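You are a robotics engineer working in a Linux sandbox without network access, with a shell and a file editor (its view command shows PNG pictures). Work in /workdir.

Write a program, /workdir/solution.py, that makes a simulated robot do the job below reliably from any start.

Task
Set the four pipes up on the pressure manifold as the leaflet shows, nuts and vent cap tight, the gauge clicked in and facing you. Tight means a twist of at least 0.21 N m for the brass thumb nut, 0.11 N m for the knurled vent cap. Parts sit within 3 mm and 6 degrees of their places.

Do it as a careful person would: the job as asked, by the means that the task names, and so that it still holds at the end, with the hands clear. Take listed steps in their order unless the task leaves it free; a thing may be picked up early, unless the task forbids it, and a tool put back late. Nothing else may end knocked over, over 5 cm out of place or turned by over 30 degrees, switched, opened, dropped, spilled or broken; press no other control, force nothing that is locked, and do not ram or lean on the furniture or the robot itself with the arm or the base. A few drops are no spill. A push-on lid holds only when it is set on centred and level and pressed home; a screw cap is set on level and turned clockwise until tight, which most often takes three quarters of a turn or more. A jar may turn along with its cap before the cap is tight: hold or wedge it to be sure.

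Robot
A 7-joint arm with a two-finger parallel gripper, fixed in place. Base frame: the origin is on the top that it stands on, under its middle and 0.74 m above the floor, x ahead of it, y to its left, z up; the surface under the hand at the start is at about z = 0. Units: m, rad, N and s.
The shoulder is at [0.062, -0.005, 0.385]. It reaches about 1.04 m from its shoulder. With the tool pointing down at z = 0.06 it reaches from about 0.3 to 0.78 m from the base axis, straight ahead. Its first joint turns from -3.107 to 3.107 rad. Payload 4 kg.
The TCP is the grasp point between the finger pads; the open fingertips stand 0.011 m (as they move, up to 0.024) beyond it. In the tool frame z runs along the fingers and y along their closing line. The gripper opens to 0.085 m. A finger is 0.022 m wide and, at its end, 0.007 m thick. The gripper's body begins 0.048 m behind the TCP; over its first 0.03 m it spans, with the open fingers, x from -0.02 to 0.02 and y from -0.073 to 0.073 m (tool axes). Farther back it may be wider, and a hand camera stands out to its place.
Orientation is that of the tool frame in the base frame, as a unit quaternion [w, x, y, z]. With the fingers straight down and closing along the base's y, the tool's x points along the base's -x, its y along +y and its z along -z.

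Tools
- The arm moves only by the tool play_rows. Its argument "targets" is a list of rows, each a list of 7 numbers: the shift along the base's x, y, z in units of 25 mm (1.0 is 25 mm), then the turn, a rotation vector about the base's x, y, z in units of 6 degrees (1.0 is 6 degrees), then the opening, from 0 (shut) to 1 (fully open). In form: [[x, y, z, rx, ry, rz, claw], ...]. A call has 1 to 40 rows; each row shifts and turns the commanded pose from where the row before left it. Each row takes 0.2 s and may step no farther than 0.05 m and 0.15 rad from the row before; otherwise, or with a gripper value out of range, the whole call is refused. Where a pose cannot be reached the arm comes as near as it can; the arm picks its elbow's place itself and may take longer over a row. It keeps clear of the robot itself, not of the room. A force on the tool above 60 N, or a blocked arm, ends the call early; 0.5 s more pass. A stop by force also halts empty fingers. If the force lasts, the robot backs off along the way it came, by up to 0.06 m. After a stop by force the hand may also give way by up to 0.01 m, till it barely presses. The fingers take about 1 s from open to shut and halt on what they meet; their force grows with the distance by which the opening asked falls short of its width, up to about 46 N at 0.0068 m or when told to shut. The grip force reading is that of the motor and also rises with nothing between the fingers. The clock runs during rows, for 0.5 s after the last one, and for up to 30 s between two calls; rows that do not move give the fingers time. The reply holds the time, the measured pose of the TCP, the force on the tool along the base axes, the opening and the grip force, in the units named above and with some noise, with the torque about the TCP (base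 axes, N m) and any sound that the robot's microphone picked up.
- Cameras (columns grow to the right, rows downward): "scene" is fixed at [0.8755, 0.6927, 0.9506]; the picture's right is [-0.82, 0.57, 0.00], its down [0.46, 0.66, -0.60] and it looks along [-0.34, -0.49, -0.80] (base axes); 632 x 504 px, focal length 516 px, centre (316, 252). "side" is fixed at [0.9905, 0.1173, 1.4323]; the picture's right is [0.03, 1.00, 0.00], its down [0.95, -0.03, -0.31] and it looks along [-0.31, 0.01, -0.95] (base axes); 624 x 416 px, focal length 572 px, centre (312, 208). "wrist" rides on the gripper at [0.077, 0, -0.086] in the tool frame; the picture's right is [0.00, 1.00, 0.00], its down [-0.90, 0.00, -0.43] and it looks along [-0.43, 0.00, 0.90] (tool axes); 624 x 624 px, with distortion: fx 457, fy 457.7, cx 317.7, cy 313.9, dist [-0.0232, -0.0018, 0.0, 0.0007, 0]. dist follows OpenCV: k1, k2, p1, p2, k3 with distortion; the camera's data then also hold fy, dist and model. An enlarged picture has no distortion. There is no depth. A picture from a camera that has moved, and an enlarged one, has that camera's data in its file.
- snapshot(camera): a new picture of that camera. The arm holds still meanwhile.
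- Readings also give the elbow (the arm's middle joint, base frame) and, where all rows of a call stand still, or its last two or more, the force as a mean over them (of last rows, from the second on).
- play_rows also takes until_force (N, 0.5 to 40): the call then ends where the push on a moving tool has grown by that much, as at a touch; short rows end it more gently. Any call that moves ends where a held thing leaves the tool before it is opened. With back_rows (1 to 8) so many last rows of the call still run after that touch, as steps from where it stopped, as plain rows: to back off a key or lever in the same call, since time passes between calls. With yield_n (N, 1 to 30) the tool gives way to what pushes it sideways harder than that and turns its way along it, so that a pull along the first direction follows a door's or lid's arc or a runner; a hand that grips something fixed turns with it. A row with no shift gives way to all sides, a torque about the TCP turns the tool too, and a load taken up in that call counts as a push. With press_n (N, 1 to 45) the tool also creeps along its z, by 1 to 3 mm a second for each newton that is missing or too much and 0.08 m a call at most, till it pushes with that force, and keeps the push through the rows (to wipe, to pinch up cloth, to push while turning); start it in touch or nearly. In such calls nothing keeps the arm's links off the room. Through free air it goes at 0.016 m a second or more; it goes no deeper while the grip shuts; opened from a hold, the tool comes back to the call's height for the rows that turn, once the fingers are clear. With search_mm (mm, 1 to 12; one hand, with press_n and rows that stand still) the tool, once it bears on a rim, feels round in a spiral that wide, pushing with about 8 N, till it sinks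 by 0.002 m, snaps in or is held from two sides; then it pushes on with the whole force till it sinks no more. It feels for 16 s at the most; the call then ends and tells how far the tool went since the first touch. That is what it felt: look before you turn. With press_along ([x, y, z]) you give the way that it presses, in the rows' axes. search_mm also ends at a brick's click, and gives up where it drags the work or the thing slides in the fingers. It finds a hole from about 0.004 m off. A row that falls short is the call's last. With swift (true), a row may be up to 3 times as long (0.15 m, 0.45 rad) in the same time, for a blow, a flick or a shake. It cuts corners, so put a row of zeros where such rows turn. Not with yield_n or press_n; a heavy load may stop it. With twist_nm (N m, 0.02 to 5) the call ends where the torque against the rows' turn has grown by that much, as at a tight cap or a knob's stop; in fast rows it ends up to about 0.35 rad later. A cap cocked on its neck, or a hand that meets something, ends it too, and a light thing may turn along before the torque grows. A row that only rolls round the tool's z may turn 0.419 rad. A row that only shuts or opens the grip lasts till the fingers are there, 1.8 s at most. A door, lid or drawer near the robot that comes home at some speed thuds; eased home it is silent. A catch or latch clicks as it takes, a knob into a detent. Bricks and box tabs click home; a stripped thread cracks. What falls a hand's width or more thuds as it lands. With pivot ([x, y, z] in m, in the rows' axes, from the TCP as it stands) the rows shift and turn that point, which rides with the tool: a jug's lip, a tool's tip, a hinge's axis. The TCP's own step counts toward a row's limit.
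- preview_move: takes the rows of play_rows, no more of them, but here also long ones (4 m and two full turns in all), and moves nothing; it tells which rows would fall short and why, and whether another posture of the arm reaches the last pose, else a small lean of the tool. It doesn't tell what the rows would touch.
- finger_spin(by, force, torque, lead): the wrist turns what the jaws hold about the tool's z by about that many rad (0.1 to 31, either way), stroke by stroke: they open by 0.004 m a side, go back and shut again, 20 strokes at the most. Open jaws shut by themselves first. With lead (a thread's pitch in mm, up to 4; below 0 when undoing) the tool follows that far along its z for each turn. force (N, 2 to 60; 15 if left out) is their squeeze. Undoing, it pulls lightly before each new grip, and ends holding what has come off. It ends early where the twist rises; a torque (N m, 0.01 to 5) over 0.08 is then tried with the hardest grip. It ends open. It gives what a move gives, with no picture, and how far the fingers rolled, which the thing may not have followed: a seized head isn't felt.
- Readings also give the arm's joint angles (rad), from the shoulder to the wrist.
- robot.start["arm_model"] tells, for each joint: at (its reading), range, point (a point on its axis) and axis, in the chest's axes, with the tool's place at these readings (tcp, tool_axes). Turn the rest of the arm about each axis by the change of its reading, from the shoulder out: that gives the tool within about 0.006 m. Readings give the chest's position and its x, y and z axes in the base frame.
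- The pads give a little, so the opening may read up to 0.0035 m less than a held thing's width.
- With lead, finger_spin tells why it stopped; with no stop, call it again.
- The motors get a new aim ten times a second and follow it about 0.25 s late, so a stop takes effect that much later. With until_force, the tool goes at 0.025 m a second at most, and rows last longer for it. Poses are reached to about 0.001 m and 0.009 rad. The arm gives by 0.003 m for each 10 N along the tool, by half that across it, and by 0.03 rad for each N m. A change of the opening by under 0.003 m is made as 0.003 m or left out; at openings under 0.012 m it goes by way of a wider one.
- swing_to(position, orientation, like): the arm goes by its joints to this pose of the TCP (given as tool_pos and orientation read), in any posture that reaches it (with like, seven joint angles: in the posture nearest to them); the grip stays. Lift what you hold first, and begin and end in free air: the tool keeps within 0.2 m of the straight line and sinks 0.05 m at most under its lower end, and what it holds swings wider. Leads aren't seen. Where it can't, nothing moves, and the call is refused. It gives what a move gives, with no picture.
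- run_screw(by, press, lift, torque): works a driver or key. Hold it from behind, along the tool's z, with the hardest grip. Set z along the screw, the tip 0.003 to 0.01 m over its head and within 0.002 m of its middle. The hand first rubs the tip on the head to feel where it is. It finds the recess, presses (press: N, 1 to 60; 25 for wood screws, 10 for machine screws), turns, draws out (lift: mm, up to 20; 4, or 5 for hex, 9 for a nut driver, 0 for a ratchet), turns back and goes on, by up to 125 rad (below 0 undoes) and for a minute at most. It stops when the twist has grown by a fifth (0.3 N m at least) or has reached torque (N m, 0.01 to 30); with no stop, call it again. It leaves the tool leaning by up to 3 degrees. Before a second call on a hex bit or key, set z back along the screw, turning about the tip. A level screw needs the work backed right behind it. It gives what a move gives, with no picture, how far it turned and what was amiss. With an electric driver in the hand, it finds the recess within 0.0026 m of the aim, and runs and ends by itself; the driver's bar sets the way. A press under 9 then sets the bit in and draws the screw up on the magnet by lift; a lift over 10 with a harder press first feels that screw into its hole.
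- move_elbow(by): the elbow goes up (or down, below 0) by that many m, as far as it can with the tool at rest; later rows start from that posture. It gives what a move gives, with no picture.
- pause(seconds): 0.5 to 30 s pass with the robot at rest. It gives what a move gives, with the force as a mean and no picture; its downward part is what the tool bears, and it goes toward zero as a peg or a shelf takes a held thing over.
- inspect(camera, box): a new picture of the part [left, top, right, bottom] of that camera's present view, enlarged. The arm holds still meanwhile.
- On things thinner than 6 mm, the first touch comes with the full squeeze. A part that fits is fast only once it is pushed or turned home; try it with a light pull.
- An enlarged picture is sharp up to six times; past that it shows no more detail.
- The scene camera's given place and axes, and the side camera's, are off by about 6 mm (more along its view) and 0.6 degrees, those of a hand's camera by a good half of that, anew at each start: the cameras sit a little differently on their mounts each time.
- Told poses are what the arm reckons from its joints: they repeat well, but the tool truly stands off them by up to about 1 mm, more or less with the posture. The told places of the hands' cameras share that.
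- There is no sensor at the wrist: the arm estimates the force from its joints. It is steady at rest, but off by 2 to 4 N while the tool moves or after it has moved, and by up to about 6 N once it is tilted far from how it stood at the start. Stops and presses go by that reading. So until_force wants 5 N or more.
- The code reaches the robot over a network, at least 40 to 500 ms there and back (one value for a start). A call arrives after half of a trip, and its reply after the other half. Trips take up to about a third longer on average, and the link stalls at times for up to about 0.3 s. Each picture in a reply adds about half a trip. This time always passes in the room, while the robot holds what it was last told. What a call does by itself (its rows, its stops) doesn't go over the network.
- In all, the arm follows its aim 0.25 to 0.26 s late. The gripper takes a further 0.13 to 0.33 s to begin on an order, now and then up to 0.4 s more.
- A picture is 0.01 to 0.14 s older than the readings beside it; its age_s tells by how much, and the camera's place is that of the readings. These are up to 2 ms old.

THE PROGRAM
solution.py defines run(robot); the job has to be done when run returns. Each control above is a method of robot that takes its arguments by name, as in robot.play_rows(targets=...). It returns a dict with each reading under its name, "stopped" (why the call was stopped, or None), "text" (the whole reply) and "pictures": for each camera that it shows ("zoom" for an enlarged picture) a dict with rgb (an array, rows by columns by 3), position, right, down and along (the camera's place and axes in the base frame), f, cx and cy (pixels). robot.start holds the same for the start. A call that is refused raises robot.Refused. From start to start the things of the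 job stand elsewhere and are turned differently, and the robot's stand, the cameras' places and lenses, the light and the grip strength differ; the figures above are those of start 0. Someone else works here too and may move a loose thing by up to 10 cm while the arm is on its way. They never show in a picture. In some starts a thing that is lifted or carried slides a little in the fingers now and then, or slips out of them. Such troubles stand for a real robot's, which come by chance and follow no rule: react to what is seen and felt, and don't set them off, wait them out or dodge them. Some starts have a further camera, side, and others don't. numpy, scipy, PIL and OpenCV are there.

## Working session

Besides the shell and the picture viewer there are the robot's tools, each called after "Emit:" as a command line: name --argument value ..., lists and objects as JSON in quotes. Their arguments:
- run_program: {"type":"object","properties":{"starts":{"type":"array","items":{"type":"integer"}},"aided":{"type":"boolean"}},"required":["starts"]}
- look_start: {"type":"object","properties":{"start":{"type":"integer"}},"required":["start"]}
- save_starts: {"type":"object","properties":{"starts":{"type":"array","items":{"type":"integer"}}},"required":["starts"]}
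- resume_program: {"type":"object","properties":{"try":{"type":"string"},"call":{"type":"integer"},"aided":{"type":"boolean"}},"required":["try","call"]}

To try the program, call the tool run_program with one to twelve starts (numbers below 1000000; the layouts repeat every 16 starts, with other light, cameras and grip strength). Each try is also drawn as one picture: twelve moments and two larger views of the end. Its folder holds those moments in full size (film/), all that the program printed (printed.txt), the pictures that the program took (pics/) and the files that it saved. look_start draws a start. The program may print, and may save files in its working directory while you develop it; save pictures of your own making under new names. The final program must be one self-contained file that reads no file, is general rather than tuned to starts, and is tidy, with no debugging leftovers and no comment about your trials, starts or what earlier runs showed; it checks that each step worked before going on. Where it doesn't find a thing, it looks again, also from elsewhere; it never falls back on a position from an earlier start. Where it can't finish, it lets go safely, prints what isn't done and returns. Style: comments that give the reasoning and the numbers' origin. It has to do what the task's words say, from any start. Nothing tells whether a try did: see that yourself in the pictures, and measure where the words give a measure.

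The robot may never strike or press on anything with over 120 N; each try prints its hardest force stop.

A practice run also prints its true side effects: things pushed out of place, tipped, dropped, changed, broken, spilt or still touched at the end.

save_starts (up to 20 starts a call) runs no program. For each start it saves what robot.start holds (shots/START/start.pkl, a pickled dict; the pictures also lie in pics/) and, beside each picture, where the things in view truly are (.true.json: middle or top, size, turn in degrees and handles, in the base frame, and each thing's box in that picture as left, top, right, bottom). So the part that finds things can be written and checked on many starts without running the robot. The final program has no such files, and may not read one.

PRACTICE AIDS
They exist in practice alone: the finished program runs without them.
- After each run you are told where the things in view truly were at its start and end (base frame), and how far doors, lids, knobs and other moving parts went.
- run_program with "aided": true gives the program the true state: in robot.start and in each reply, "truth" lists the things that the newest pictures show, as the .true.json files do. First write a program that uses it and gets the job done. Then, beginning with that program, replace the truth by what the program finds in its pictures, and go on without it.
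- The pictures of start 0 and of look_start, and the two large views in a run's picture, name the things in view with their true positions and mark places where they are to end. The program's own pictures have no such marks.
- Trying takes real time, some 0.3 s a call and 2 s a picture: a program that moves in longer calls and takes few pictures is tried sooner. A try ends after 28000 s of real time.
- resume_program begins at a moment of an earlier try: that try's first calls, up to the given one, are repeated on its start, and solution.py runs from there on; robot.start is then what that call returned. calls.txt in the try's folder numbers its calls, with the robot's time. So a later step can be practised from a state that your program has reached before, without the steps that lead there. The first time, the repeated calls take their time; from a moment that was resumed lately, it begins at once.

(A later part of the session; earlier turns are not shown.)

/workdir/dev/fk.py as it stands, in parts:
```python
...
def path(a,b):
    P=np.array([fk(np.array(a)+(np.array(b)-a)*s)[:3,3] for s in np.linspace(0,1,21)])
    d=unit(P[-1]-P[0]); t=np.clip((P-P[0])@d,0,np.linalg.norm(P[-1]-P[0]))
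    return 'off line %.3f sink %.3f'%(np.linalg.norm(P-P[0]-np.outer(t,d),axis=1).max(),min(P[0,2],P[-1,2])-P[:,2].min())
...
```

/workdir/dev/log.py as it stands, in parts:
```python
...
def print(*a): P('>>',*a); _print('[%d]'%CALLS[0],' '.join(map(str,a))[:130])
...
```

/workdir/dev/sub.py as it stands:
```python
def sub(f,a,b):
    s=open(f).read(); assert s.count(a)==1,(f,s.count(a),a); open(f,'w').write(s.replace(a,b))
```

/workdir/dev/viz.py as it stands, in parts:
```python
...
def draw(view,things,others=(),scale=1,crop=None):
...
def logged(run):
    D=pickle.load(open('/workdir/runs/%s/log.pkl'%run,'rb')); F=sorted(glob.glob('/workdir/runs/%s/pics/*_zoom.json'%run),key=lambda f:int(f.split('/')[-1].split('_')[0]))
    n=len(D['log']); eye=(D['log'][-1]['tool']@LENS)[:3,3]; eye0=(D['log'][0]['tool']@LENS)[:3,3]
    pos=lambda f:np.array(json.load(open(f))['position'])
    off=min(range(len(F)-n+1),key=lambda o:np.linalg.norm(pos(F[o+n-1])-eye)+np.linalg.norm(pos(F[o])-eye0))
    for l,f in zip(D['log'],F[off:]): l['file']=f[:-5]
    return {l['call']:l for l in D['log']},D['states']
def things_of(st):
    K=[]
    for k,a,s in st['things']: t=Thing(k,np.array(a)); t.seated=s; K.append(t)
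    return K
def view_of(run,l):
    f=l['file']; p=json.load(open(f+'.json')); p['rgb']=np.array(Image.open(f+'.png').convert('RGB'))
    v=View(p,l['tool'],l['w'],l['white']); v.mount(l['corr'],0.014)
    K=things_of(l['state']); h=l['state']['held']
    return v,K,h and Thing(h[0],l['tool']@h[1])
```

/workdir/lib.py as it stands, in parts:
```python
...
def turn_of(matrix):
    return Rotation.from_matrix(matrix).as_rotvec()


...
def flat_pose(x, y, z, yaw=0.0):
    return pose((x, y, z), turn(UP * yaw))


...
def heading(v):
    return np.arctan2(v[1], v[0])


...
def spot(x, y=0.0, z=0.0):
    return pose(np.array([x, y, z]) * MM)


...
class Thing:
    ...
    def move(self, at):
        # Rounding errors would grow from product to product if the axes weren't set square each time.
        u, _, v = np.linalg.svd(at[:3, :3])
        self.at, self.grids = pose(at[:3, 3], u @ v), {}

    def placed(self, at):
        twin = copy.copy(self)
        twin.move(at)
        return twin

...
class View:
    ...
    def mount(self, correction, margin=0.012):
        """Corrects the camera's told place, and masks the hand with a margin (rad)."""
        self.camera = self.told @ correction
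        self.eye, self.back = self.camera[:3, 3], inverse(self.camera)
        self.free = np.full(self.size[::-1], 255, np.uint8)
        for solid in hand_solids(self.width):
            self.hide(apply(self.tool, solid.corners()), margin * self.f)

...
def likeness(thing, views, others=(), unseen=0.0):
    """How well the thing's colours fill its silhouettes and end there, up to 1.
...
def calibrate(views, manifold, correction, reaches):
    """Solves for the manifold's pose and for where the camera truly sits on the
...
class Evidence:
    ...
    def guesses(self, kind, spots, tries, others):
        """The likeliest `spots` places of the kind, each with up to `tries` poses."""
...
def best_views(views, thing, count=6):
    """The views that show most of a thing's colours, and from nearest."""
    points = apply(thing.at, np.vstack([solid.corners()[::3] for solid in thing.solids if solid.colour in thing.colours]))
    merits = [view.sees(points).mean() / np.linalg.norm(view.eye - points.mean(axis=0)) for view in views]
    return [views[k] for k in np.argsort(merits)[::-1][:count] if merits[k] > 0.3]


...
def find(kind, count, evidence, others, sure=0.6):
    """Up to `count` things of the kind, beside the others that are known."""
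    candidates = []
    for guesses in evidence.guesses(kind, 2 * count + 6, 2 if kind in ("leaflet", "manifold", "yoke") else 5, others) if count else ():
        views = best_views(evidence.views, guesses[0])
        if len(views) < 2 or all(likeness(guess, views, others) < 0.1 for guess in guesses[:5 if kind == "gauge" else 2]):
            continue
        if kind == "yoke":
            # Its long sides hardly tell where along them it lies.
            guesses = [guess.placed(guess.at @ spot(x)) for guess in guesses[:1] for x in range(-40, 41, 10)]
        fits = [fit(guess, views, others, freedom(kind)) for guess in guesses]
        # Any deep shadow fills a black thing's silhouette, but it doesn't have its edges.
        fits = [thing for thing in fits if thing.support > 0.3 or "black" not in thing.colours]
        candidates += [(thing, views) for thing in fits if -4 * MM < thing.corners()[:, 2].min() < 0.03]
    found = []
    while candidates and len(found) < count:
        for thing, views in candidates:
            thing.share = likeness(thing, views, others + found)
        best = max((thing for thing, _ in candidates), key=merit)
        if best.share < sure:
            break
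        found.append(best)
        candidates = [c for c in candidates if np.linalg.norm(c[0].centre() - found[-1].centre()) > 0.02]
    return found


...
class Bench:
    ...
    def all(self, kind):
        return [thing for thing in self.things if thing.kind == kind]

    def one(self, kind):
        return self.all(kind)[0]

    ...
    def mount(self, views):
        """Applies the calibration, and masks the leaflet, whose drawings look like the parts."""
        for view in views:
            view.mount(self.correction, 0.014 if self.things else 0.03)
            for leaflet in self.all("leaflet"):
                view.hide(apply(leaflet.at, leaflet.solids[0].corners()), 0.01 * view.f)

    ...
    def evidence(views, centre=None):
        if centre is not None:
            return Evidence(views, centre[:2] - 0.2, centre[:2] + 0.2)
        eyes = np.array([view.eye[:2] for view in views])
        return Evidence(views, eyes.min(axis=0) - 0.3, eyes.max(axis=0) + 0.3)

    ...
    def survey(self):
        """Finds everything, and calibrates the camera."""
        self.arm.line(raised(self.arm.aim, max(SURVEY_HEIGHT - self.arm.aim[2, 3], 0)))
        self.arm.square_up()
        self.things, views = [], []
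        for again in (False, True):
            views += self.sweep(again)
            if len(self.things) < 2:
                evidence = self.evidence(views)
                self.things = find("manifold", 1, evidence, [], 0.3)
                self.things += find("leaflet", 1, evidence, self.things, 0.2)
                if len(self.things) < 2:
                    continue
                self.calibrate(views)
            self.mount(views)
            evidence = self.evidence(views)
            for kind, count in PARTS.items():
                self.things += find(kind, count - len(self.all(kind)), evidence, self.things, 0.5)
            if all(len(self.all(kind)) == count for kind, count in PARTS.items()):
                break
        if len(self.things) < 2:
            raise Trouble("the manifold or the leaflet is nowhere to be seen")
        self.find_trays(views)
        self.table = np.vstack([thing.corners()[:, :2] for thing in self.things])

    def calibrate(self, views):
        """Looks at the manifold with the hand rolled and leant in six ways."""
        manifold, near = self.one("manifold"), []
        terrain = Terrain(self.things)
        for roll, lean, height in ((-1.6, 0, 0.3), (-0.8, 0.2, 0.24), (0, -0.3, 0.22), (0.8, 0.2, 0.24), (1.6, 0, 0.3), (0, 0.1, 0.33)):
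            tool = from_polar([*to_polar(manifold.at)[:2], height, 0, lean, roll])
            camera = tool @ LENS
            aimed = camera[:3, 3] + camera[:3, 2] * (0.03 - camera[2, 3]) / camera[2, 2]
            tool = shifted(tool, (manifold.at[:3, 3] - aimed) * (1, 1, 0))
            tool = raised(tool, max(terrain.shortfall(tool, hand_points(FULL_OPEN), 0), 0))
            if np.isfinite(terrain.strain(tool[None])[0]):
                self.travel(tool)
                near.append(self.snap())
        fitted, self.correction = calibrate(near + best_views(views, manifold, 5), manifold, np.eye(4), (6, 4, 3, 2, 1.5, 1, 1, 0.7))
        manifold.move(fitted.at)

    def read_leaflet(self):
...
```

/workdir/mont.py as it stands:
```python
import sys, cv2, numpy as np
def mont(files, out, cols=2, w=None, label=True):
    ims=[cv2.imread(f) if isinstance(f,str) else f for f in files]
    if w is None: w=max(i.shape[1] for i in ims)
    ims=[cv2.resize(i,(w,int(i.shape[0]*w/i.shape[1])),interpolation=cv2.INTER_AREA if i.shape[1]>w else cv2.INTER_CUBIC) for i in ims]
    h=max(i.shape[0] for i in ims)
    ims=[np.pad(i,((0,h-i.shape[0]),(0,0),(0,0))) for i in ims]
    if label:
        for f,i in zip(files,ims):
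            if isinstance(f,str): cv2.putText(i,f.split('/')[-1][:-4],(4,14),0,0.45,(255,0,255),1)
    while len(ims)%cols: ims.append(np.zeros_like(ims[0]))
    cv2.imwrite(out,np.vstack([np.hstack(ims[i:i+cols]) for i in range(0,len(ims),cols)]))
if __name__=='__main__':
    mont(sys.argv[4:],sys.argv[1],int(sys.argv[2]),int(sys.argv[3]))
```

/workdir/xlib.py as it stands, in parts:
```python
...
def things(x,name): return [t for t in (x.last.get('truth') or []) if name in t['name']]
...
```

```bash
cd /workdir; cat src/25_parts.py src/30_view.py src/35_fit.py
```

```text
# ---------------------------------------------------------------------------
# The things of the job. All sizes are in mm, measured in close pictures.
# ---------------------------------------------------------------------------

def spot(x, y=0.0, z=0.0):
    return pose(np.array([x, y, z]) * MM)


def rod(radius, low, high, colour=None, at=None):
    return Lathe([(0, low), (radius, low), (radius, high), (0, high)], colour, at)


def mouth(radius, z, at=None):
    """The dark opening of a bore."""
    return Lathe([(0, z), (radius, z)], "hole", at)


# The manifold's x runs from port 1 to port 4. Its front, with the numbers,
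# the gauge socket and the vent, is at -y.
PORTS = [spot(x, 24) for x in (-75, -25, 25, 75)]
STUDS = [spot(x, 24) for x in (-118, 118)]
SOCKET, VENT = spot(-105, -34), spot(105, -34)
PIPES = {"blue pipe": "blue", "green pipe": "green", "black pipe": "black", "yellow pipe": "gold"}

# The leaflet is an A3 sheet that slopes at 59 degrees, faces -y and has its
# foot on the x axis. It is known by coloured patches of its drawings.
SHEET = pose(rot=turn((np.radians(59), 0, 0)))
DRAWN_PIPES = [SHEET @ spot(u, v) for u, v in ((-5, 80), (12.6, 77), (30, 74), (48, 71))]
PEGS = [spot(x, 75) for x in (-105, -35, 35, 105)]
HOLDER = spot(-100, 32)
# The length of the gauge's stem below its hexagon.
STEM = 14 * MM
# The middle of its case, with z out of the dial and y away from the stem.
CASE = pose((0, 0, 0.048), turn((np.pi / 2, 0, 0)))
BASES = ("gasket tray", "yoke tray", "manifold")

SOLIDS = {
    "leaflet": [Block((-212, 0, -6), (212, 312, -0.2), None, SHEET), Block((-212, 0, 0), (212, 215, 4)),
                Block((100, 71, 0), (181, 85, 0.2), "blue", SHEET),
                Block((-42, -5, 0), (42, 5, 0.2), "blue", SHEET @ flat_pose(0.023, 0.096, 0, -0.19))]
    + [rod(r, 0, 0.2, colour, SHEET @ spot(u, v)) for r, colour, u, v in (
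        (6.5, "gold", 92, 78), (6.5, "gold", 188, 78), (5.5, "red", 183, 55), (5.5, "red", 51, 50))],
    "gasket tray": [Block((-145, -115, 0), (145, 115, 8), "grey")]
    + [Lathe([(0, 8), (15, 8), (15, 20), (12, 20), (12, 24), (0, 24)], None, at) for at in PEGS]
    + [rod(11.5, 8, 22, None, spot(x, -75)) for x in (-105, -35, 35, 105)],
    "yoke tray": [Block((-145, -105, 0), (145, 105, 8), "grey"), Block((-135, -85, 8), (135, -45, 19.5)),
                  rod(10.3, 8, 26, None, HOLDER), mouth(5.7, 26.1, HOLDER)]
    + [rod(4, 8, 22, None, spot(x, 32)) for x in (-27, 39, 105)],
    "manifold": [Block((-135, -55, 0), (135, 55, 20), "steel")]
    + [Lathe([(0, 20), (12.5, 20), (12.5, 35), (10.5, 40), (0, 40)], "gold", at) for at in PORTS]
    + [mouth(3, 40.1, at) for at in PORTS] + [rod(4, 20, 154, "steel", at) for at in STUDS]
    + [rod(10.5, 20, 38, "gold", SOCKET), Lathe([(0, 20), (9, 20), (9, 30), (4, 30), (4, 41), (0, 41)], "gold", VENT)],
    "gasket": [Lathe([(13, 0), (18.5, 0), (18.5, 3), (13, 3), (13, 0)], "red")],
    "stopper": [Lathe([(0, 0), (11, 0), (12.7, 3), (12.7, 12), (18, 12), (18, 25), (17.1, 26), (4, 26), (4, 36), (2, 39),
                       (0, 39)], "gold")],
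    "yoke": [Block((-131, -17, 0), (131, 17, 10), "blue")] + [mouth(6, 10.1, spot(x)) for x in (-118, -75, -25, 25, 75, 118)],
    "nut": [Lathe([(0, 0), (9, 0), (9, 5), (14, 5), (14.8, 6), (14.8, 15), (14, 16), (0, 16)], "gold"),
            mouth(4.25, 16.1), mouth(4.25, -0.1)],
    "cap": [Lathe([(0, 0), (13, 0), (13.8, 1), (13.6, 17), (11, 20), (0, 20)], "red"), mouth(4.5, -0.1)],
    # The gauge stands on the tip of its stem, with its dial towards -y. On that are five long ticks and the needle.
    "gauge": [Lathe([(0, -10), (22, -10), (24, -8), (24, 10), (0, 10)], "black", CASE), Lathe([(0, 10.4), (21.2, 10.4)], "dial", CASE),
              Lathe([(0, 0), (4, 0), (5, 1.2), (5, 14), (7.2, 14), (7.2, 24), (0, 24)], "gold")]
    + [Block((-0.3, start, 10.4), (0.3, end, 10.45), "hole", CASE @ flat_pose(0, 0, 0, np.radians(angle)))
       for start, end, angle in [(15.7, 20, 67.5 * k) for k in range(-2, 3)] + [(2, 12, 135)]],
}
# Seen end on, only the far opening of its bore tells how a pipe leans.
SOLIDS.update({pipe: [Lathe([(12.8, 0.7), (13.5, 0), (16, 0), (16, 90), (13.5, 90), (12.8, 89.3)], colour),
                      Lathe([(12.8, 89.3), (12.8, 0.7)], "hole")] for pipe, colour in PIPES.items()})


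class Thing:
    """A body of known shape at a pose."""

    def __init__(self, kind, at, solids=None):
        self.kind, self.at = kind, at
        self.solids = solids or SOLIDS[kind]
        self.hull = np.vstack([solid.corners() for solid in self.solids])
        self.middle = (self.hull.min(axis=0) + self.hull.max(axis=0)) / 2
        self.radius = np.linalg.norm(self.hull - self.middle, axis=1).max()
        # Bores, bare steel and the dial have edges, but no colour to be found by.
        self.colours = sorted(set(colours_of(self.solids)) - {"", "hole", "steel", "dial"})
        self.grids = {}
        self.seated = self.missed = False

    def move(self, at):
        # Rounding errors would grow from product to product if the axes weren't set square each time.
        u, _, v = np.linalg.svd(at[:3, :3])
        self.at, self.grids = pose(at[:3, 3], u @ v), {}

    def placed(self, at):
        twin = copy.copy(self)
        twin.move(at)
        return twin

    def centre(self):
        return apply(self.at, self.middle)

    def corners(self):
        return apply(self.at, self.hull)

    def only(self, colour):
        """The thing's solids of one colour."""
        return Thing(self.kind, self.at, [solid for solid in self.solids if solid.colour == colour])

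    def laden(self, parts):
        """The thing and some parts on it, as one body."""
        solids = list(self.solids)
        for part in parts:
            for solid in map(copy.copy, part.solids):
                solid.at = inverse(self.at) @ part.at @ solid.at
                solid.back = inverse(solid.at)
                solids.append(solid)
        return Thing(self.kind, self.at, solids)

    def depths(self, eye, rays):
        """Depth along each ray (columns) to each solid (rows)."""
        eye, rays = apply(inverse(self.at), eye), rays @ self.at[:3, :3]
        return np.array([solid.hit(eye, rays) for solid in self.solids])

    def columns(self, step):
        """The grid cells that the thing covers: x and y, and the heights of its
        top and its underside there. A pipe counts as solid."""
        if step in self.grids:
            return self.grids[step]
        corners = self.corners()
        low, high = np.floor(corners.min(axis=0) / step), np.ceil(corners.max(axis=0) / step)
        xy = step * np.mgrid[low[0]:high[0] + 1, low[1]:high[1] + 1].reshape(2, -1).T
        ends, body = [], Thing(self.kind, self.at, [rod(16, 0, 90)]) if self.kind in PIPES else self
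        for z in (-50.0, 50.0):
            eye = np.r_[self.centre()[:2], z]
            depths = body.depths(eye, unit(np.c_[xy, 0 * xy[:, 0]] - eye))
            ends.append(z - np.sign(z) * depths.min(axis=0))
        met = np.isfinite(ends).all(axis=0)
        self.grids[step] = xy[met], ends[1][met], ends[0][met]
        return self.grids[step]


def bears(base, part, margin=0.0):
    """Whether a part lies over the manifold or a tray, or within a margin of it."""
    return (np.abs(apply(inverse(base.at), part.centre()))[:2] < base.hull.max(axis=0)[:2] + margin).all()


def sunk(part, others):
    """How deep a pose puts a part into the table, a tray or the manifold's block."""
    corners = part.corners()
    floor = np.zeros(len(corners))
    for base in others:
        if base.kind in BASES:
            slab = base.solids[0].high
            floor[(np.abs(apply(inverse(base.at), corners))[:, :2] < slab[:2] - 4 * MM).all(axis=1)] = slab[2]
    return (floor - corners[:, 2]).max()


def colours_of(solids):
    return np.array([solid.colour or "" for solid in solids])


def first_met(things, eye, rays):
    """Depth and colour of what each ray meets first among the things."""
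    depth, colour = np.full(len(rays), np.inf), np.full(len(rays), "", "U8")
    for thing in things:
        way = thing.centre() - eye
        near = np.flatnonzero(way @ way - (rays @ way) ** 2 < thing.radius ** 2)
        if len(near):
            depths = thing.depths(eye, rays[near])
            nearer = depths.min(axis=0) < depth[near]
            depth[near[nearer]] = depths.min(axis=0)[nearer]
            colour[near[nearer]] = colours_of(thing.solids)[depths.argmin(axis=0)][nearer]
    return depth, colour
# ---------------------------------------------------------------------------
# Pictures
# ---------------------------------------------------------------------------

# Each hue is a sector in the plane of log(R/G) and log(B/G): its middle and
# half width (degrees), and how far from grey it begins. The pipes' walls
# mirror the table and go pale, hence the low figures for green and blue.
HUES = {"gold": (280, 15, 0.2), "red": (350, 24, 0.2), "green": (210, 22, 0.09), "blue": (132, 24, 0.13)}
# Grey things are told by the brightness under which they lie; the table is 1.
SHADES = {"black": 0.44, "grey": 0.72}


def sample(image, at):
    """An image's values at pixel places, 0 outside it. Images of bytes stand for 0 to 1."""
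    values = ndimage.map_coordinates(image, [at[..., 1], at[..., 0]], np.float32, order=1)
    return values / 255 if image.dtype == np.uint8 else values


class View:
    """One undistorted picture from the wrist camera."""

    def __init__(self, picture, tool, width, white=None):
        self.told = pose(picture["position"], Rotation.from_matrix(
            np.c_[picture["right"], picture["down"], picture["along"]]).as_matrix())
        self.tool, self.width = tool, width
        self.f = picture["f"]
        self.centre = np.array([picture["cx"], picture["cy"]]) - 0.5
        self.rgb = picture["rgb"]
        self.size = np.array(self.rgb.shape[1::-1])
        grey = self.rgb[::4, ::4].reshape(-1, 3).astype(np.float32)
        grey = grey[np.ptp(grey, axis=1) <= 0.2 * grey.max(axis=1) + 8]
        self.white = np.median(grey[grey.sum(1) >= np.percentile(grey.sum(1), 60)], axis=0) if white is None else white
        self.maps = {}
        self.mount(np.eye(4), 0.03)

    def mount(self, correction, margin=0.012):
        """Corrects the camera's told place, and masks the hand with a margin (rad)."""
        self.camera = self.told @ correction
        self.eye, self.back = self.camera[:3, 3], inverse(self.camera)
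        self.free = np.full(self.size[::-1], 255, np.uint8)
        for solid in hand_solids(self.width):
            self.hide(apply(self.tool, solid.corners()), margin * self.f)

    def project(self, points):
        local = apply(self.back, points)
        return self.centre + self.f * local[..., :2] / np.maximum(local[..., 2:], 0.005)

    def rays(self, pixels):
        return unit(np.c_[(pixels - self.centre) / self.f, np.ones(len(pixels))]) @ self.camera[:3, :3].T

    def hide(self, corners, margin):
        """Marks the picture of a convex body as telling nothing."""
        hull = cv2.convexHull(np.round(self.project(corners)).clip(-9000, 9000).astype(np.int32))
        cv2.fillConvexPoly(self.free, hull, 0)
        cv2.polylines(self.free, [hull], True, 0, 1 + 2 * int(margin))

    def sees(self, points):
        return sample(self.free, self.project(points)) > 0.5

    @functools.lru_cache(6)
    def light(self):
        """The picture with its grain smoothed and the table's colour as 1."""
        return cv2.GaussianBlur(self.rgb.astype(np.float32) / self.white, (0, 0), 0.6)

    def colour(self, name):
        """How surely each pixel has that colour."""
        if name not in self.maps:
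            red, green, blue = cv2.split(self.light())
            strength, hue = cv2.cartToPolar(*(np.log((c + 0.06) / (green + 0.06)) for c in (red, blue)), angleInDegrees=True)
            if name in HUES:
                middle, half, least = HUES[name]
                sure = ramp(strength, least, 2 * least) * ramp(180 - np.abs(np.abs(hue - middle) - 180), half + 8, half)
            else:
                sure = ramp((red + green + blue) / 3, SHADES[name] + 0.05, SHADES[name] - 0.05) * ramp(strength, 0.3, 0.2)
            self.maps[name] = np.uint8(255 * sure)
        return self.maps[name]
# ---------------------------------------------------------------------------
# Fitting a thing's outline to pictures
# ---------------------------------------------------------------------------

def outline_in(view, thing, others):
    """The visible points on the edges of the thing's coloured solids: their
    places, pixels, normals in the picture and weights. Last comes, for points
    of the silhouette, the colour that ends there; their normals point outward."""
    eye = apply(inverse(thing.at), view.eye)
    edges = [(k, *solid.edges(eye)) for k, solid in enumerate(thing.solids) if solid.colour]
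    owner = np.concatenate([np.full(len(p), k) for k, p, _ in edges])
    points = apply(thing.at, np.vstack([p for _, p, _ in edges]))
    ways = np.vstack([w for _, _, w in edges]) @ thing.at[:3, :3].T
    seen = view.sees(points)
    owner, points, ways = owner[seen], points[seen], ways[seen]
    pixels, distance = view.project(points), np.linalg.norm(points - view.eye, axis=1)
    tangents = (view.project(points + 1e-4 * ways) - pixels) * (distance / view.f / 1e-4)[:, None]
    normals = unit(tangents[:, ::-1] * (1, -1))
    # One ray to each side of a point tells whether it is hidden, and what lies beside it.
    aside = normals * (0.15 * MM * view.f / distance)[:, None]
    rays = view.rays(np.r_[pixels - aside, pixels + aside])
    depth, colour = (a.reshape(2, -1) for a in first_met([thing, *others], view.eye, rays))
    own = colours_of(thing.solids)[owner]
    inside = (colour == own) & (depth < distance + 8 * MM)
    keep = (depth.max(axis=0) > distance - MM) & inside.any(axis=0)
    normals = normals * np.where(inside[0], 1, -1)[:, None]
    ending = np.where((colour[0] != colour[1]) & (colour != "hole").all(axis=0), own, "")
    return points[keep], pixels[keep], normals[keep], np.linalg.norm(tangents, axis=1)[keep], ending[keep]


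def edge_misses(view, thing, others, reach):
    """Looks across the thing's edges, up to `reach` metres either way, for the
    real ones. From afar only the end of a colour is unmistakable; within 2 mm
    any step in the picture serves, and is sharper. Gives the edges' points, the
    direction in which each would have to move, by how much, and a weight."""
    points, pixels, normals, weights, ending = outline_in(view, thing, others)
    depth = apply(view.back, points)[:, 2]
    span = max(reach * view.f / np.linalg.norm(thing.centre() - view.eye), 1.5)
    step = max(span / 12, 0.5)
    offsets = step * np.arange(-int(1.3 * span / step) - 3, int(1.3 * span / step) + 4)
    at = pixels[:, None] + normals[:, None] * offsets[:, None]
    slope = np.zeros(at.shape[:2])
    if reach > 2 * MM:
        for colour in thing.colours:
            sure = sample(view.colour(colour), at[ending == colour])
            slope[ending == colour] = -0.3 * ndimage.gaussian_filter1d(sure, 1.5, order=1, mode="nearest")
    else:
        light = np.array([sample(view.light()[..., k], at) for k in range(3)])
        slope = np.sqrt((ndimage.gaussian_filter1d(light, 1.0, order=1, mode="nearest") ** 2).mean(axis=0))
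    peak = (slope[:, 1:-1] >= slope[:, :-2]) & (slope[:, 1:-1] > slope[:, 2:]) & (slope[:, 1:-1] > 0)
    merit = peak * np.sqrt(np.abs(slope[:, 1:-1])) * np.exp(-0.5 * (offsets[1:-1] / span) ** 2)
    best = merit.argmax(axis=1) + 1
    a, b, c = (slope[np.arange(len(best)), best + k] for k in (-1, 0, 1))
    misses = offsets[best] + step * np.clip(0.5 * (c - a) / np.maximum(2 * b - a - c, 1e-6), -1, 1)
    clear = sample(view.free, at[:, ::3]).min(axis=1, initial=1) > 0.5
    weights = weights * clear * peak.any(axis=1) * ramp(b, 0.006, 0.035)
    slant = (normals * (pixels - view.centre)).sum(axis=1) / view.f
    ways = np.c_[normals, -slant] @ view.camera[:3, :3].T
    return points, ways, misses * depth / view.f, weights


def solve_robustly(rows, misses, weights, scale, prior, stiffness):
    """Least squares that gives up on misses well over `scale`, and is drawn to
    `prior`. Edge errors are about 0.3 mm and shared by some six neighbours."""
    change = np.zeros(rows.shape[1])
    for k in range(4):
        weight = weights / (1 + ((misses - rows @ change) / (scale * (2 if k == 0 else 1))) ** 2) ** 2
        weighted = rows.T * weight / (6 * (0.3 * MM) ** 2)
        change = np.linalg.solve(weighted @ rows + np.diag(stiffness), weighted @ misses + stiffness * prior)
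    return change


# How far (m and rad) a fit may be expected to move a thing from the first guess.
FREE = np.array([0.02, 0.02, 0.01, 0.5, 0.5, 0.5])
LEVEL = np.array([0.02, 0.02, 0.01, 1e-4, 1e-4, 0.5])
STANDING = np.array([0.02, 0.02, 1e-5, 1e-4, 1e-4, 0.5])


def fit(thing, views, others=(), loose=FREE, reaches=(6, 4, 2.5, 1.8, 1.2, 1), axes=np.eye(3)):
    """The thing moved so that its outline lies on the pictures' edges. `loose`
    is given along `axes`. The arm's errors differ from view to view, so each of
    several views may slip by some 0.4 mm. The result's `support` is the share
    of the outline that found an edge close by."""
    first, slips = thing, np.zeros((len(views), 3))
    stiffness = np.r_[loose, np.full(slips.size, 0.4 * MM if len(views) > 1 else 1e-6)] ** -2.0
    for reach in np.array(reaches) * MM:
        found = [edge_misses(view, thing.placed(shifted(thing.at, slip)), others, reach) for view, slip in zip(views, slips)]
        points, ways, misses, weights = (np.concatenate(a) for a in zip(*found))
        centre = thing.centre()
        rows = np.c_[ways @ axes, np.cross(points - centre, ways) @ axes, block_diag(*(each[1] for each in found))]
        gone = np.r_[(centre - first.centre()) @ axes, turn_of(thing.at[:3, :3] @ first.at[:3, :3].T) @ axes, slips.ravel()]
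        change = solve_robustly(rows, misses, weights, 0.5 * reach, -gone, stiffness)
        spin = turn(axes @ change[3:6])
        thing = thing.placed(pose(centre + axes @ change[:3] - spin @ centre, spin) @ thing.at)
        slips += change[6:].reshape(-1, 3)
    close = np.exp(-0.5 * ((misses - rows @ change) / (0.5 * reach)) ** 2)
    thing.support = (np.minimum(4 * weights, 1) * close).sum() / max(len(weights), 10)
    return thing


def likeness(thing, views, others=(), unseen=0.0):
    """How well the thing's colours fill its silhouettes and end there, up to 1.
    What the others account for already counts little."""
    gain = area = 0
    cell = max(thing.radius / 30, 1.3 * MM)
    for view in views:
        corners = view.project(thing.corners())
        step = cell * view.f / max(apply(view.back, thing.centre())[2], 0.05)
        low, high = np.maximum(corners.min(axis=0) - 4 * step, 0), np.minimum(corners.max(axis=0) + 4 * step, view.size)
        if (high - low).min() < 4 * step:
            continue
        pixels = np.stack(np.meshgrid(*(np.arange(a, b, step) for a, b in zip(low, high))), -1)
        rays = view.rays(pixels.reshape(-1, 2))
        depth, colour, foreign, foreign_colour = (a.reshape(pixels.shape[:2]) for some in ([thing], others)
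                                                  for a in first_met(some, view.eye, rays))
        body, free = np.isfinite(depth), sample(view.free, pixels) > 0.5
        # Faces seen at a graze mirror their surroundings, and rims are blurred.
        facing = np.maximum(cell / np.hypot(cell, np.hypot(*np.gradient(np.minimum(depth, 9)))), 0.2)
        for name in thing.colours:
            sure = sample(view.colour(name), pixels)
            inside = (colour == name) & free & (depth < foreign + 2 * MM)
            ring = ndimage.binary_dilation(inside, iterations=3) & ~ndimage.binary_dilation(body | np.isfinite(foreign))
            gain += (np.minimum(2 * sure - 1, np.where(foreign_colour == name, 0.3, 1)) * facing)[inside].sum()
            gain -= sure[ring & free].sum() * (0.7 if name in HUES else 0.3)
            area += facing[inside].sum()
        if thing.kind == "gauge":
            gain -= (sample(view.colour("black"), pixels) * facing)[(colour == "dial") & free & (depth < foreign)].sum() / 2
    return gain / area if area * cell ** 2 > 1e-4 else unseen


def shows(support, share):
    """Whether a fitted thing is really there. Glare can wash the colour out of brass, but not its edges."""
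    return support > 0.75 or (support > 0.45 and share > 0.45)


def calibrate(views, manifold, correction, reaches):
    """Solves for the manifold's pose and for where the camera truly sits on the
    hand, which is told only to about 4 mm and 0.4 degrees. The two come apart
    because the views are taken with the hand turned differently."""
    loose = np.r_[0.02, 0.02, 0.7 * MM, 1e-4, 1e-4, 0.5, [4 * MM] * 3, [0.007] * 3]
    for reach in np.array(reaches) * MM:
        rows, misses, weights = [], [], []
        for view in views:
            view.mount(correction)
            points, ways, miss, weight = edge_misses(view, manifold, (), reach)
            lens = -np.c_[ways @ view.camera[:3, :3], np.cross(points - view.eye, ways) @ view.camera[:3, :3]]
            rows.append(np.c_[ways, np.cross(points - manifold.at[:3, 3], ways), lens])
            misses.append(miss)
            weights.append(weight)
        gone = np.r_[0, 0, manifold.at[2, 3], 0, 0, 0, correction[:3, 3], turn_of(correction[:3, :3])]
        change = solve_robustly(np.vstack(rows), np.concatenate(misses), np.concatenate(weights),
                                0.5 * reach, -gone, loose ** -2.0)
        manifold = manifold.placed(pose(manifold.at[:3, 3] + change[:3], turn(UP * change[5]) @ manifold.at[:3, :3]))
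        correction = correction @ pose(change[6:9], turn(change[9:]))
    return manifold, correction
```

```bash
cd /workdir; cat > dev/firstsurvey.py <<'EOF'
# offline: why the manifold or leaflet wasn't found in the first two sweeps
import sys,time; sys.path[:0]=['/workdir','/workdir/dev']
from viz import *
import lib
for run in sys.argv[1:]:
    L,S=logged(run); c=min(S); K=things_of(S[c]); corr=S[c]['corr']
    ls=[l for k,l in L.items() if k<c]
    for n in (26,54):
        V=[view_of(run,l)[0] for l in ls[:n]]
        for v in V: v.mount(np.eye(4),0.03)
        E=Bench.evidence(V)
        m=find('manifold',1,E,[],-9); l=find('leaflet',1,E,m,-9)
        print(run,n,'corr',(corr[:3,3]*1e3).round(1),np.degrees(turn_of(corr[:3,:3])).round(2))
        for t,k in zip(m+l,K):
            print('  ',t.kind,'share %.2f sup %.2f'%(t.share,t.support),(t.at[:3,3]*1e3).round(),'true',(k.at[:3,3]*1e3).round(),np.degrees(heading(t.at[:3,0])).round(1),np.degrees(heading(k.at[:3,0])).round(1),
                  'true share %.2f'%likeness(k,best_views(V,k),[]),len(best_views(V,k)),flush=True)
EOF
(python dev/firstsurvey.py 047_start73 > /tmp/a73.txt 2>&1 &  python dev/firstsurvey.py 047_start76 > /tmp/a76.txt 2>&1; wait); cat /tmp/a73.txt /tmp/a76.txt; nproc
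```

```text
047_start73 26 corr [-2.3 -2.4 -6.7] [-0.13 -0.19  0.02]
   manifold share 0.73 sup 0.53 [508. -28.  -0.] true [510. -25.   1.] 96.6 96.5 true share 0.49 6
047_start73 54 corr [-2.3 -2.4 -6.7] [-0.13 -0.19  0.02]
   manifold share 0.71 sup 0.54 [508. -28.  -0.] true [510. -25.   1.] 96.6 96.5 true share 0.49 6
047_start76 26 corr [ 0.3 -3.8  2.3] [ 0.35 -0.21  0.23]
   manifold share 0.56 sup 0.58 [500. 261.   0.] true [504. 265.   1.] 91.1 90.9 true share 0.23 6
047_start76 54 corr [ 0.3 -3.8  2.3] [ 0.35 -0.21  0.23]
   manifold share 0.55 sup 0.57 [500. 261.   0.] true [504. 265.   1.] 91.1 90.9 true share 0.28 6
   leaflet share 0.19 sup 0.45 [312. 264.   3.] true [315. 269.   3.] 86.3 86.1 true share 0.03 6
2
```

```bash
cd /workdir; cat > dev/firstsurvey2.py <<'EOF'
import sys,time; sys.path[:0]=['/workdir','/workdir/dev']
from viz import *
import lib
tiles=[]
for run in sys.argv[1:]:
    L,S=logged(run); c=min(S); K=things_of(S[c]); corr=S[c]['corr']
    ls=[l for k,l in L.items() if k<c]
    V=[view_of(run,l)[0] for l in ls[:26]]
    for name,cr in (('raw',np.eye(4)),('cal',corr)):
        for v in V: v.mount(cr,0.03)
        E=Bench.evidence(V)
        G=E.guesses('leaflet',8,2,K[:1])
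        print(run,name,'true',(K[1].at[:3,3]*1e3).round(),np.degrees(heading(K[1].at[:3,0])).round(1),'share %.2f'%likeness(K[1],best_views(V,K[1]),K[:1]))
        for g in G:
            vs=best_views(V,g[0])
            print('   ',[((x.at[:2,3]*1e3).round().tolist(),np.degrees(heading(x.at[:3,0])).round(),round(likeness(x,vs,K[:1]),2)) for x in g],len(vs))
    for v in best_views(V,K[1])[:3]: tiles.append(draw(v,K[1:2]))
cv2.imwrite('dbg/a.png',np.vstack([np.hstack([cv2.resize(t,(480,480)) for t in tiles[i:i+3]]) for i in range(0,len(tiles),3)]))
EOF
python dev/firstsurvey2.py 047_start73 047_start76
```

```text
047_start73 raw true [319.  -0.   3.] 90.6 share 0.17
    [([329.0, 1.0], np.float64(93.0), np.float64(-0.09))] 6
047_start73 cal true [319.  -0.   3.] 90.6 share 0.51
    [([238.0, 281.0], np.float64(-90.0), np.float64(-0.11))] 6
    [([335.0, 4.0], np.float64(96.0), np.float64(-0.17))] 6
047_start76 raw true [315. 269.   3.] 86.1 share -0.12
    [([314.0, 265.0], np.float64(87.0), np.float64(0.02))] 6
047_start76 cal true [315. 269.   3.] 86.1 share 0.52
    [([314.0, 270.0], np.float64(87.0), np.float64(0.35))] 6
```

View /workdir/dbg/a.png

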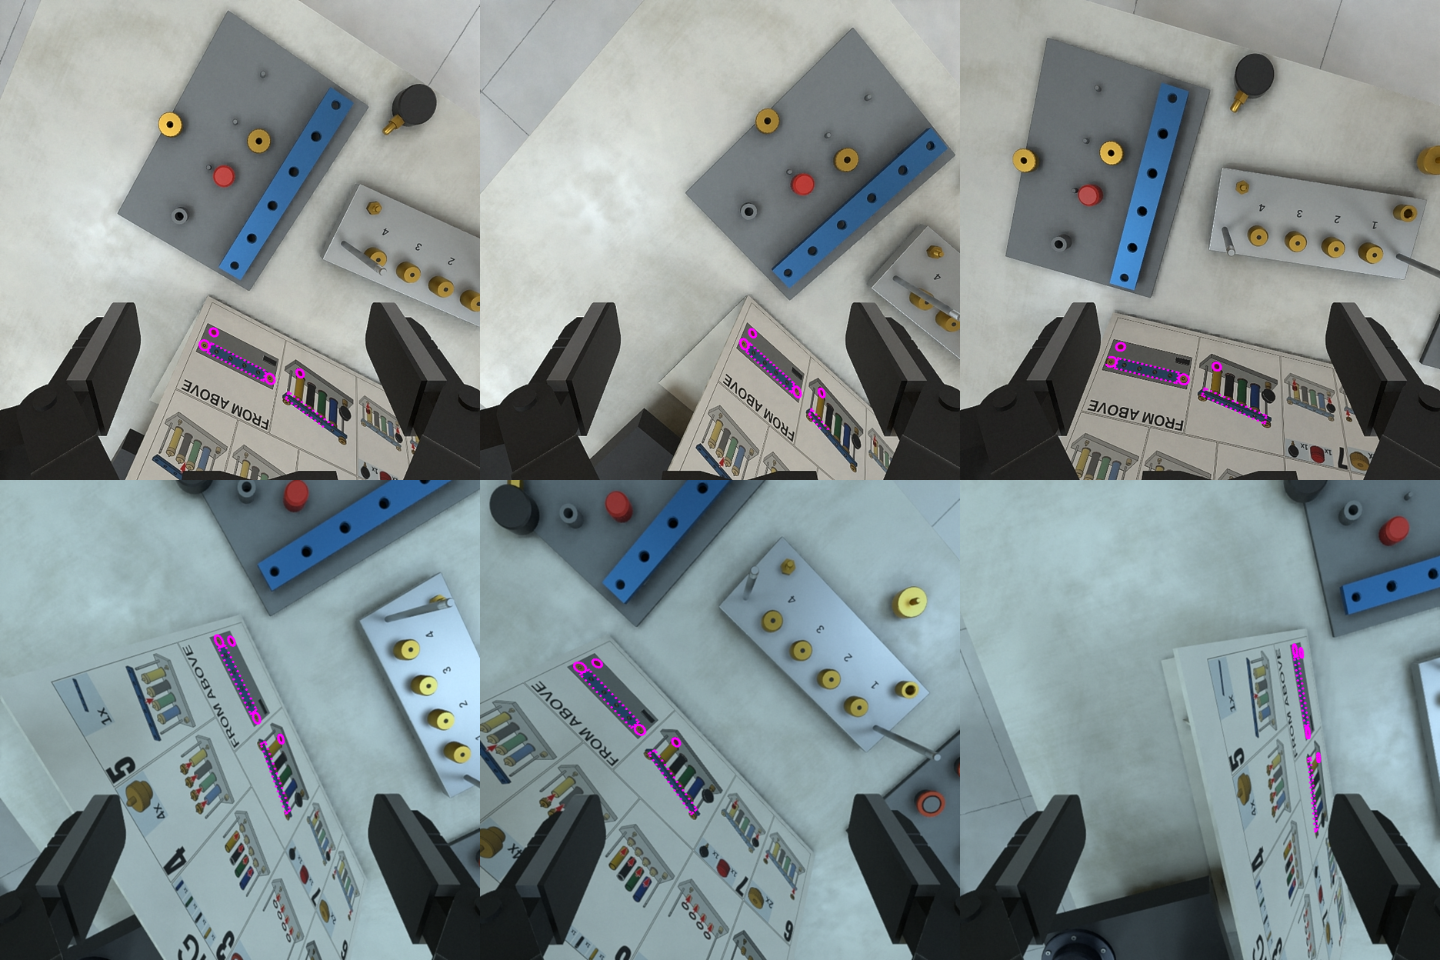

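```bash
cd /workdir; python - <<'EOF'
import sys; sys.path[:0]=['dev']
from sub import sub
sub('src/40_search.py','''        if len(views) < 2 or all(likeness(guess, views, others) < 0.1 for guess in guesses[:5 if kind == "gauge" else 2]):
            continue
''','''        # The leaflet's patches are so narrow that only a fit brings them onto their colours.
        least = -1 if kind == "leaflet" else 0.1
        if len(views) < 2 or all(likeness(guess, views, others) < least for guess in guesses[:5 if kind == "gauge" else 2]):
            continue
''')
EOF
python build.py; cat > dev/firstsurvey.py <<'EOF'
# offline: the manifold and leaflet in the first sweep
import sys,time; sys.path[:0]=['/workdir','/workdir/dev']
from viz import *
import lib
for run in sys.argv[1:]:
    L,S=logged(run); c=min(S); K=things_of(S[c]); corr=S[c]['corr']
    ls=[l for k,l in L.items() if k<c]
    V=[view_of(run,l)[0] for l in ls[:26]]
    for v in V: v.mount(np.eye(4),0.03)
    E=Bench.evidence(V)
    m=find('manifold',1,E,[],-9); out='%s man %.2f'%(run,m[0].share)
    def rep(l): return ' '.join('%.2f/%.2f(%.0f)'%(t.share,t.support,1e3*np.linalg.norm(t.at[:3,3]-K[1].at[:3,3])) for t in l)
    out+=' raw '+rep(find('leaflet',3,E,m,-9))
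    f,cr=calibrate(best_views(V,m[0],8),m[0],np.eye(4),(6,4,3,2,1.5,1,1,0.7))
    for v in V: v.mount(cr,0.03)
    out+=' | rough '+rep(find('leaflet',3,Bench.evidence(V),[f],-9))
    print(out,'corr',(corr[:3,3]*1e3).round(1),'rough',(cr[:3,3]*1e3).round(1),flush=True)
EOF
ls -d runs/047* runs/044*; (python dev/firstsurvey.py $(ls runs | grep '^047') > /tmp/a1.txt 2>&1 &  python dev/firstsurvey.py $(ls runs | grep '^044') > /tmp/a2.txt 2>&1; wait); cat /tmp/a1.txt /tmp/a2.txt
```

```text
runs/044_start50
runs/044_start51
runs/044_start52
runs/044_start53
runs/044_start54
runs/044_start55
runs/044_start58
runs/044_start59
runs/044_start61
runs/044_start62
runs/044_start63
runs/044_start64
runs/047_start65
runs/047_start66
runs/047_start67
runs/047_start69
runs/047_start71
runs/047_start72
runs/047_start73
runs/047_start75
runs/047_start76
runs/047_start77
runs/047_start78
runs/047_start80
047_start65 man 0.61 raw 0.47/0.49(1) -0.81/0.19(291) | rough 0.53/0.50(2) -0.89/0.19(294) corr [-1.   0.7  2. ] rough [-1.4  1.9  1.9]
047_start66 man 0.65 raw 0.55/0.48(4) | rough 0.48/0.48(2) corr [2.1 2.1 4.1] rough [2.3 1.6 5.2]
047_start67 man 0.57 raw 0.21/0.35(7) | rough 0.43/0.48(1) corr [-1.6 -1.6 -3.3] rough [-0.6 -1.9 -2.5]
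047_start69 man 0.62 raw 0.60/0.48(2) | rough 0.63/0.47(1) corr [2.2 2.6 5.9] rough [2.2 1.6 6.2]
047_start71 man 0.60 raw 0.47/0.41(6) -0.52/0.21(285) | rough 0.47/0.47(2) -0.72/0.21(292) corr [-3.1 -1.  -0.4] rough [-2.9 -0.6 -0.4]
047_start72 man 0.74 raw 0.19/0.46(2) | rough 0.33/0.49(2) corr [ 0.2  0.8 -2.4] rough [-0.3  0.7 -2.6]
047_start73 man 0.73 raw 0.56/0.47(3) | rough -0.12/0.23(293) corr [-2.3 -2.4 -6.7] rough [-2.2 -2.4 -6. ]
047_start75 man 0.79 raw 0.35/0.46(6) -0.94/0.20(296) | rough 0.50/0.50(3) -0.94/0.23(291) corr [1.9 3.6 1.1] rough [1.3 3.4 2.3]
047_start76 man 0.56 raw 0.17/0.45(6) | rough 0.50/0.52(2) corr [ 0.3 -3.8  2.3] rough [-0.4 -3.1  3.5]
047_start77 man 0.74 raw 0.40/0.44(1) -0.86/0.20(294) | rough 0.45/0.50(1) -0.93/0.20(292) corr [ 2.9  2.4 -6.2] rough [ 3.2  2.3 -5. ]
047_start78 man 0.75 raw 0.64/0.52(3) | rough 0.72/0.51(1) corr [-0.6 -1.2 -0.9] rough [-1.2 -0.9 -0.1]
047_start80 man 0.74 raw 0.66/0.55(1) | rough 0.61/0.54(2) corr [ 0.6 -0.1 -0.5] rough [-1.  -0.3 -0.3]
044_start50 man 0.59 raw 0.48/0.44(2) | rough 0.35/0.47(1) corr [2.4 0.  4.7] rough [2.8 0.5 4.8]
044_start51 man 0.69 raw 0.49/0.53(3) | rough 0.41/0.49(1) corr [-1.1 -5.1 -4.8] rough [-0.7 -5.3 -5.1]
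044_start52 man 0.67 raw 0.57/0.51(3) -0.83/0.16(290) | rough 0.46/0.52(3) corr [-3.2 -3.6 -1.4] rough [-3.2 -4.2 -0.9]
044_start53 man 0.69 raw 0.56/0.49(3) | rough 0.52/0.48(1) corr [-1.5  2.4  4.1] rough [-1.9  2.8  3.6]
044_start54 man 0.61 raw 0.44/0.43(2) | rough 0.49/0.50(1) corr [-2.5 -3.2 -3.9] rough [-0.3 -3.3 -3.7]
044_start55 man 0.72 raw 0.54/0.51(2) -0.83/0.22(294) | rough 0.47/0.49(0) -0.91/0.24(295) corr [-0.6 -1.4  0.9] rough [-0.2  0.3  2.9]
044_start58 man 0.65 raw 0.43/0.45(5) -0.59/0.23(286) | rough 0.52/0.48(2) -0.73/0.23(293) corr [-2.5  1.3 -1.6] rough [-2.3  2.5 -1.5]
044_start59 man 0.66 raw 0.38/0.45(2) -0.88/0.19(292) | rough 0.36/0.46(4) -0.90/0.19(294) corr [ 2.7 -1.5 -0.7] rough [ 0.8 -0.3 -1.6]
044_start61 man 0.63 raw 0.46/0.36(7) | rough 0.30/0.46(3) -0.87/0.18(293) corr [-1.   1.  -7.8] rough [-2.7  2.2 -7.6]
044_start62 man 0.59 raw 0.40/0.43(1) | rough 0.53/0.51(2) corr [-0.9 -0.1 -6.2] rough [-2.1 -0.1 -5.1]
044_start63 man 0.69 raw 0.60/0.50(5) | rough 0.65/0.53(2) corr [-2.4 -4.  -2.4] rough [-2.6 -4.5 -0.9]
044_start64 man 0.62 raw 0.27/0.44(3) | rough 0.48/0.50(1) corr [ 1.2  2.3 -3.2] rough [-0.8  3.4 -2.2]
```

```bash
cd /workdir; python - <<'EOF'
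import sys; sys.path[:0]=['dev']
from sub import sub
sub('src/40_search.py','''            guesses = [guess.placed(guess.at @ spot(x)) for guess in guesses[:1] for x in range(-40, 41, 10)]
''','''            guesses = [guess.placed(guess.at @ spot(x)) for guess in guesses[:1] for x in range(-40, 41, 10)]
        if kind == "leaflet":
            # Its patches lie all in a row, and hardly tell how it is turned.
            guesses += [guesses[0].placed(guesses[0].at @ flat_pose(0, y, 0, yaw)) for y in (-0.012, 0.012) for yaw in (-0.08, 0.08)]
''')
sub('src/50_bench.py','''                evidence = self.evidence(views)
                self.things = find("manifold", 1, evidence, [], 0.3)
                self.things += find("leaflet", 1, evidence, self.things, 0.2)
                if len(self.things) < 2:
                    continue
''','''                self.things = find("manifold", 1, self.evidence(views), [], 0.3)
                if self.things:
                    # The leaflet may show only at a graze, where the camera's error of some mm would hide it.
                    self.fit_camera(best_views(views, self.things[0], 8))
                    self.mount(views)
                    self.things += find("leaflet", 1, self.evidence(views), self.things, 0.2)
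                if len(self.things) < 2:
                    continue
''')
sub('src/50_bench.py','''        fitted, self.correction = calibrate(near + best_views(views, manifold, 5), manifold, np.eye(4), (6, 4, 3, 2, 1.5, 1, 1, 0.7))
        manifold.move(fitted.at)
''','''        self.fit_camera(near + best_views(views, manifold, 5))

    def fit_camera(self, views):
        manifold = self.one("manifold")
        fitted, self.correction = calibrate(views, manifold, self.correction, (6, 4, 3, 2, 1.5, 1, 1, 0.7))
        manifold.move(fitted.at)
''')
EOF
python build.py; cat > dev/firstsurvey.py <<'EOF'
# offline: the manifold and leaflet in the first sweep
import sys,time; sys.path[:0]=['/workdir','/workdir/dev']
from viz import *
import lib
for run in sys.argv[1:]:
    L,S=logged(run); c=min(S); K=things_of(S[c]); corr=S[c]['corr']
    ls=[l for k,l in L.items() if k<c]
    V=[view_of(run,l)[0] for l in ls[:26]]
    for v in V: v.mount(np.eye(4),0.03)
    E=Bench.evidence(V)
    m=find('manifold',1,E,[],-9); out='%s man %.2f'%(run,m[0].share)
    def rep(l): return ' '.join('%.2f/%.2f(%.0f)'%(t.share,t.support,1e3*np.linalg.norm(t.at[:3,3]-K[1].at[:3,3])) for t in l)
    f,cr=calibrate(best_views(V,m[0],8),m[0],np.eye(4),(6,4,3,2,1.5,1,1,0.7))
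    for v in V: v.mount(cr,0.014)
    t0=time.time()
    out+=' | rough '+rep(find('leaflet',3,Bench.evidence(V),[f],-9))
    print(out,'%.0fs'%(time.time()-t0),flush=True)
EOF
(python dev/firstsurvey.py $(ls runs | grep '^047') > /tmp/a1.txt 2>&1 &  python dev/firstsurvey.py $(ls runs | grep '^044') > /tmp/a2.txt 2>&1; wait); cat /tmp/a1.txt /tmp/a2.txt
```

```text
047_start65 man 0.61 | rough 0.55/0.48(2) -0.79/0.22(293) 7s
047_start66 man 0.65 | rough 0.44/0.48(2) -1.00/0.08(28) 6s
047_start67 man 0.57 | rough 0.43/0.48(1) -0.57/0.15(12) 6s
047_start69 man 0.62 | rough 0.64/0.47(2) 6s
047_start71 man 0.60 | rough 0.47/0.47(2) -0.87/0.24(293) 7s
047_start72 man 0.74 | rough 0.32/0.50(2) 6s
047_start73 man 0.73 | rough -0.15/0.24(292) 6s
047_start75 man 0.79 | rough 0.47/0.52(2) -0.94/0.21(291) -1.00/0.08(296) 7s
047_start76 man 0.56 | rough 0.48/0.52(2) -0.92/0.11(18) 6s
047_start77 man 0.74 | rough 0.52/0.49(1) -0.91/0.22(291) 7s
047_start78 man 0.75 | rough 0.71/0.53(1) -0.92/0.10(18) 6s
047_start80 man 0.74 | rough 0.67/0.55(1) 6s
044_start50 man 0.59 | rough 0.39/0.47(1) -0.97/0.10(17) 7s
044_start51 man 0.69 | rough 0.37/0.49(1) 6s
044_start52 man 0.67 | rough 0.47/0.51(3) 6s
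044_start53 man 0.69 | rough 0.50/0.49(1) 7s
044_start54 man 0.61 | rough 0.48/0.48(1) 6s
044_start55 man 0.72 | rough 0.48/0.50(0) -0.76/0.20(293) 7s
044_start58 man 0.65 | rough 0.56/0.48(2) -0.61/0.23(293) 7s
044_start59 man 0.66 | rough 0.34/0.47(3) -0.88/0.20(294) 7s
044_start61 man 0.63 | rough 0.31/0.45(3) -0.86/0.18(293) 7s
044_start62 man 0.59 | rough 0.56/0.52(2) -0.95/0.09(19) 6s
044_start63 man 0.69 | rough 0.63/0.52(2) 7s
044_start64 man 0.62 | rough 0.49/0.50(1) 6s
```

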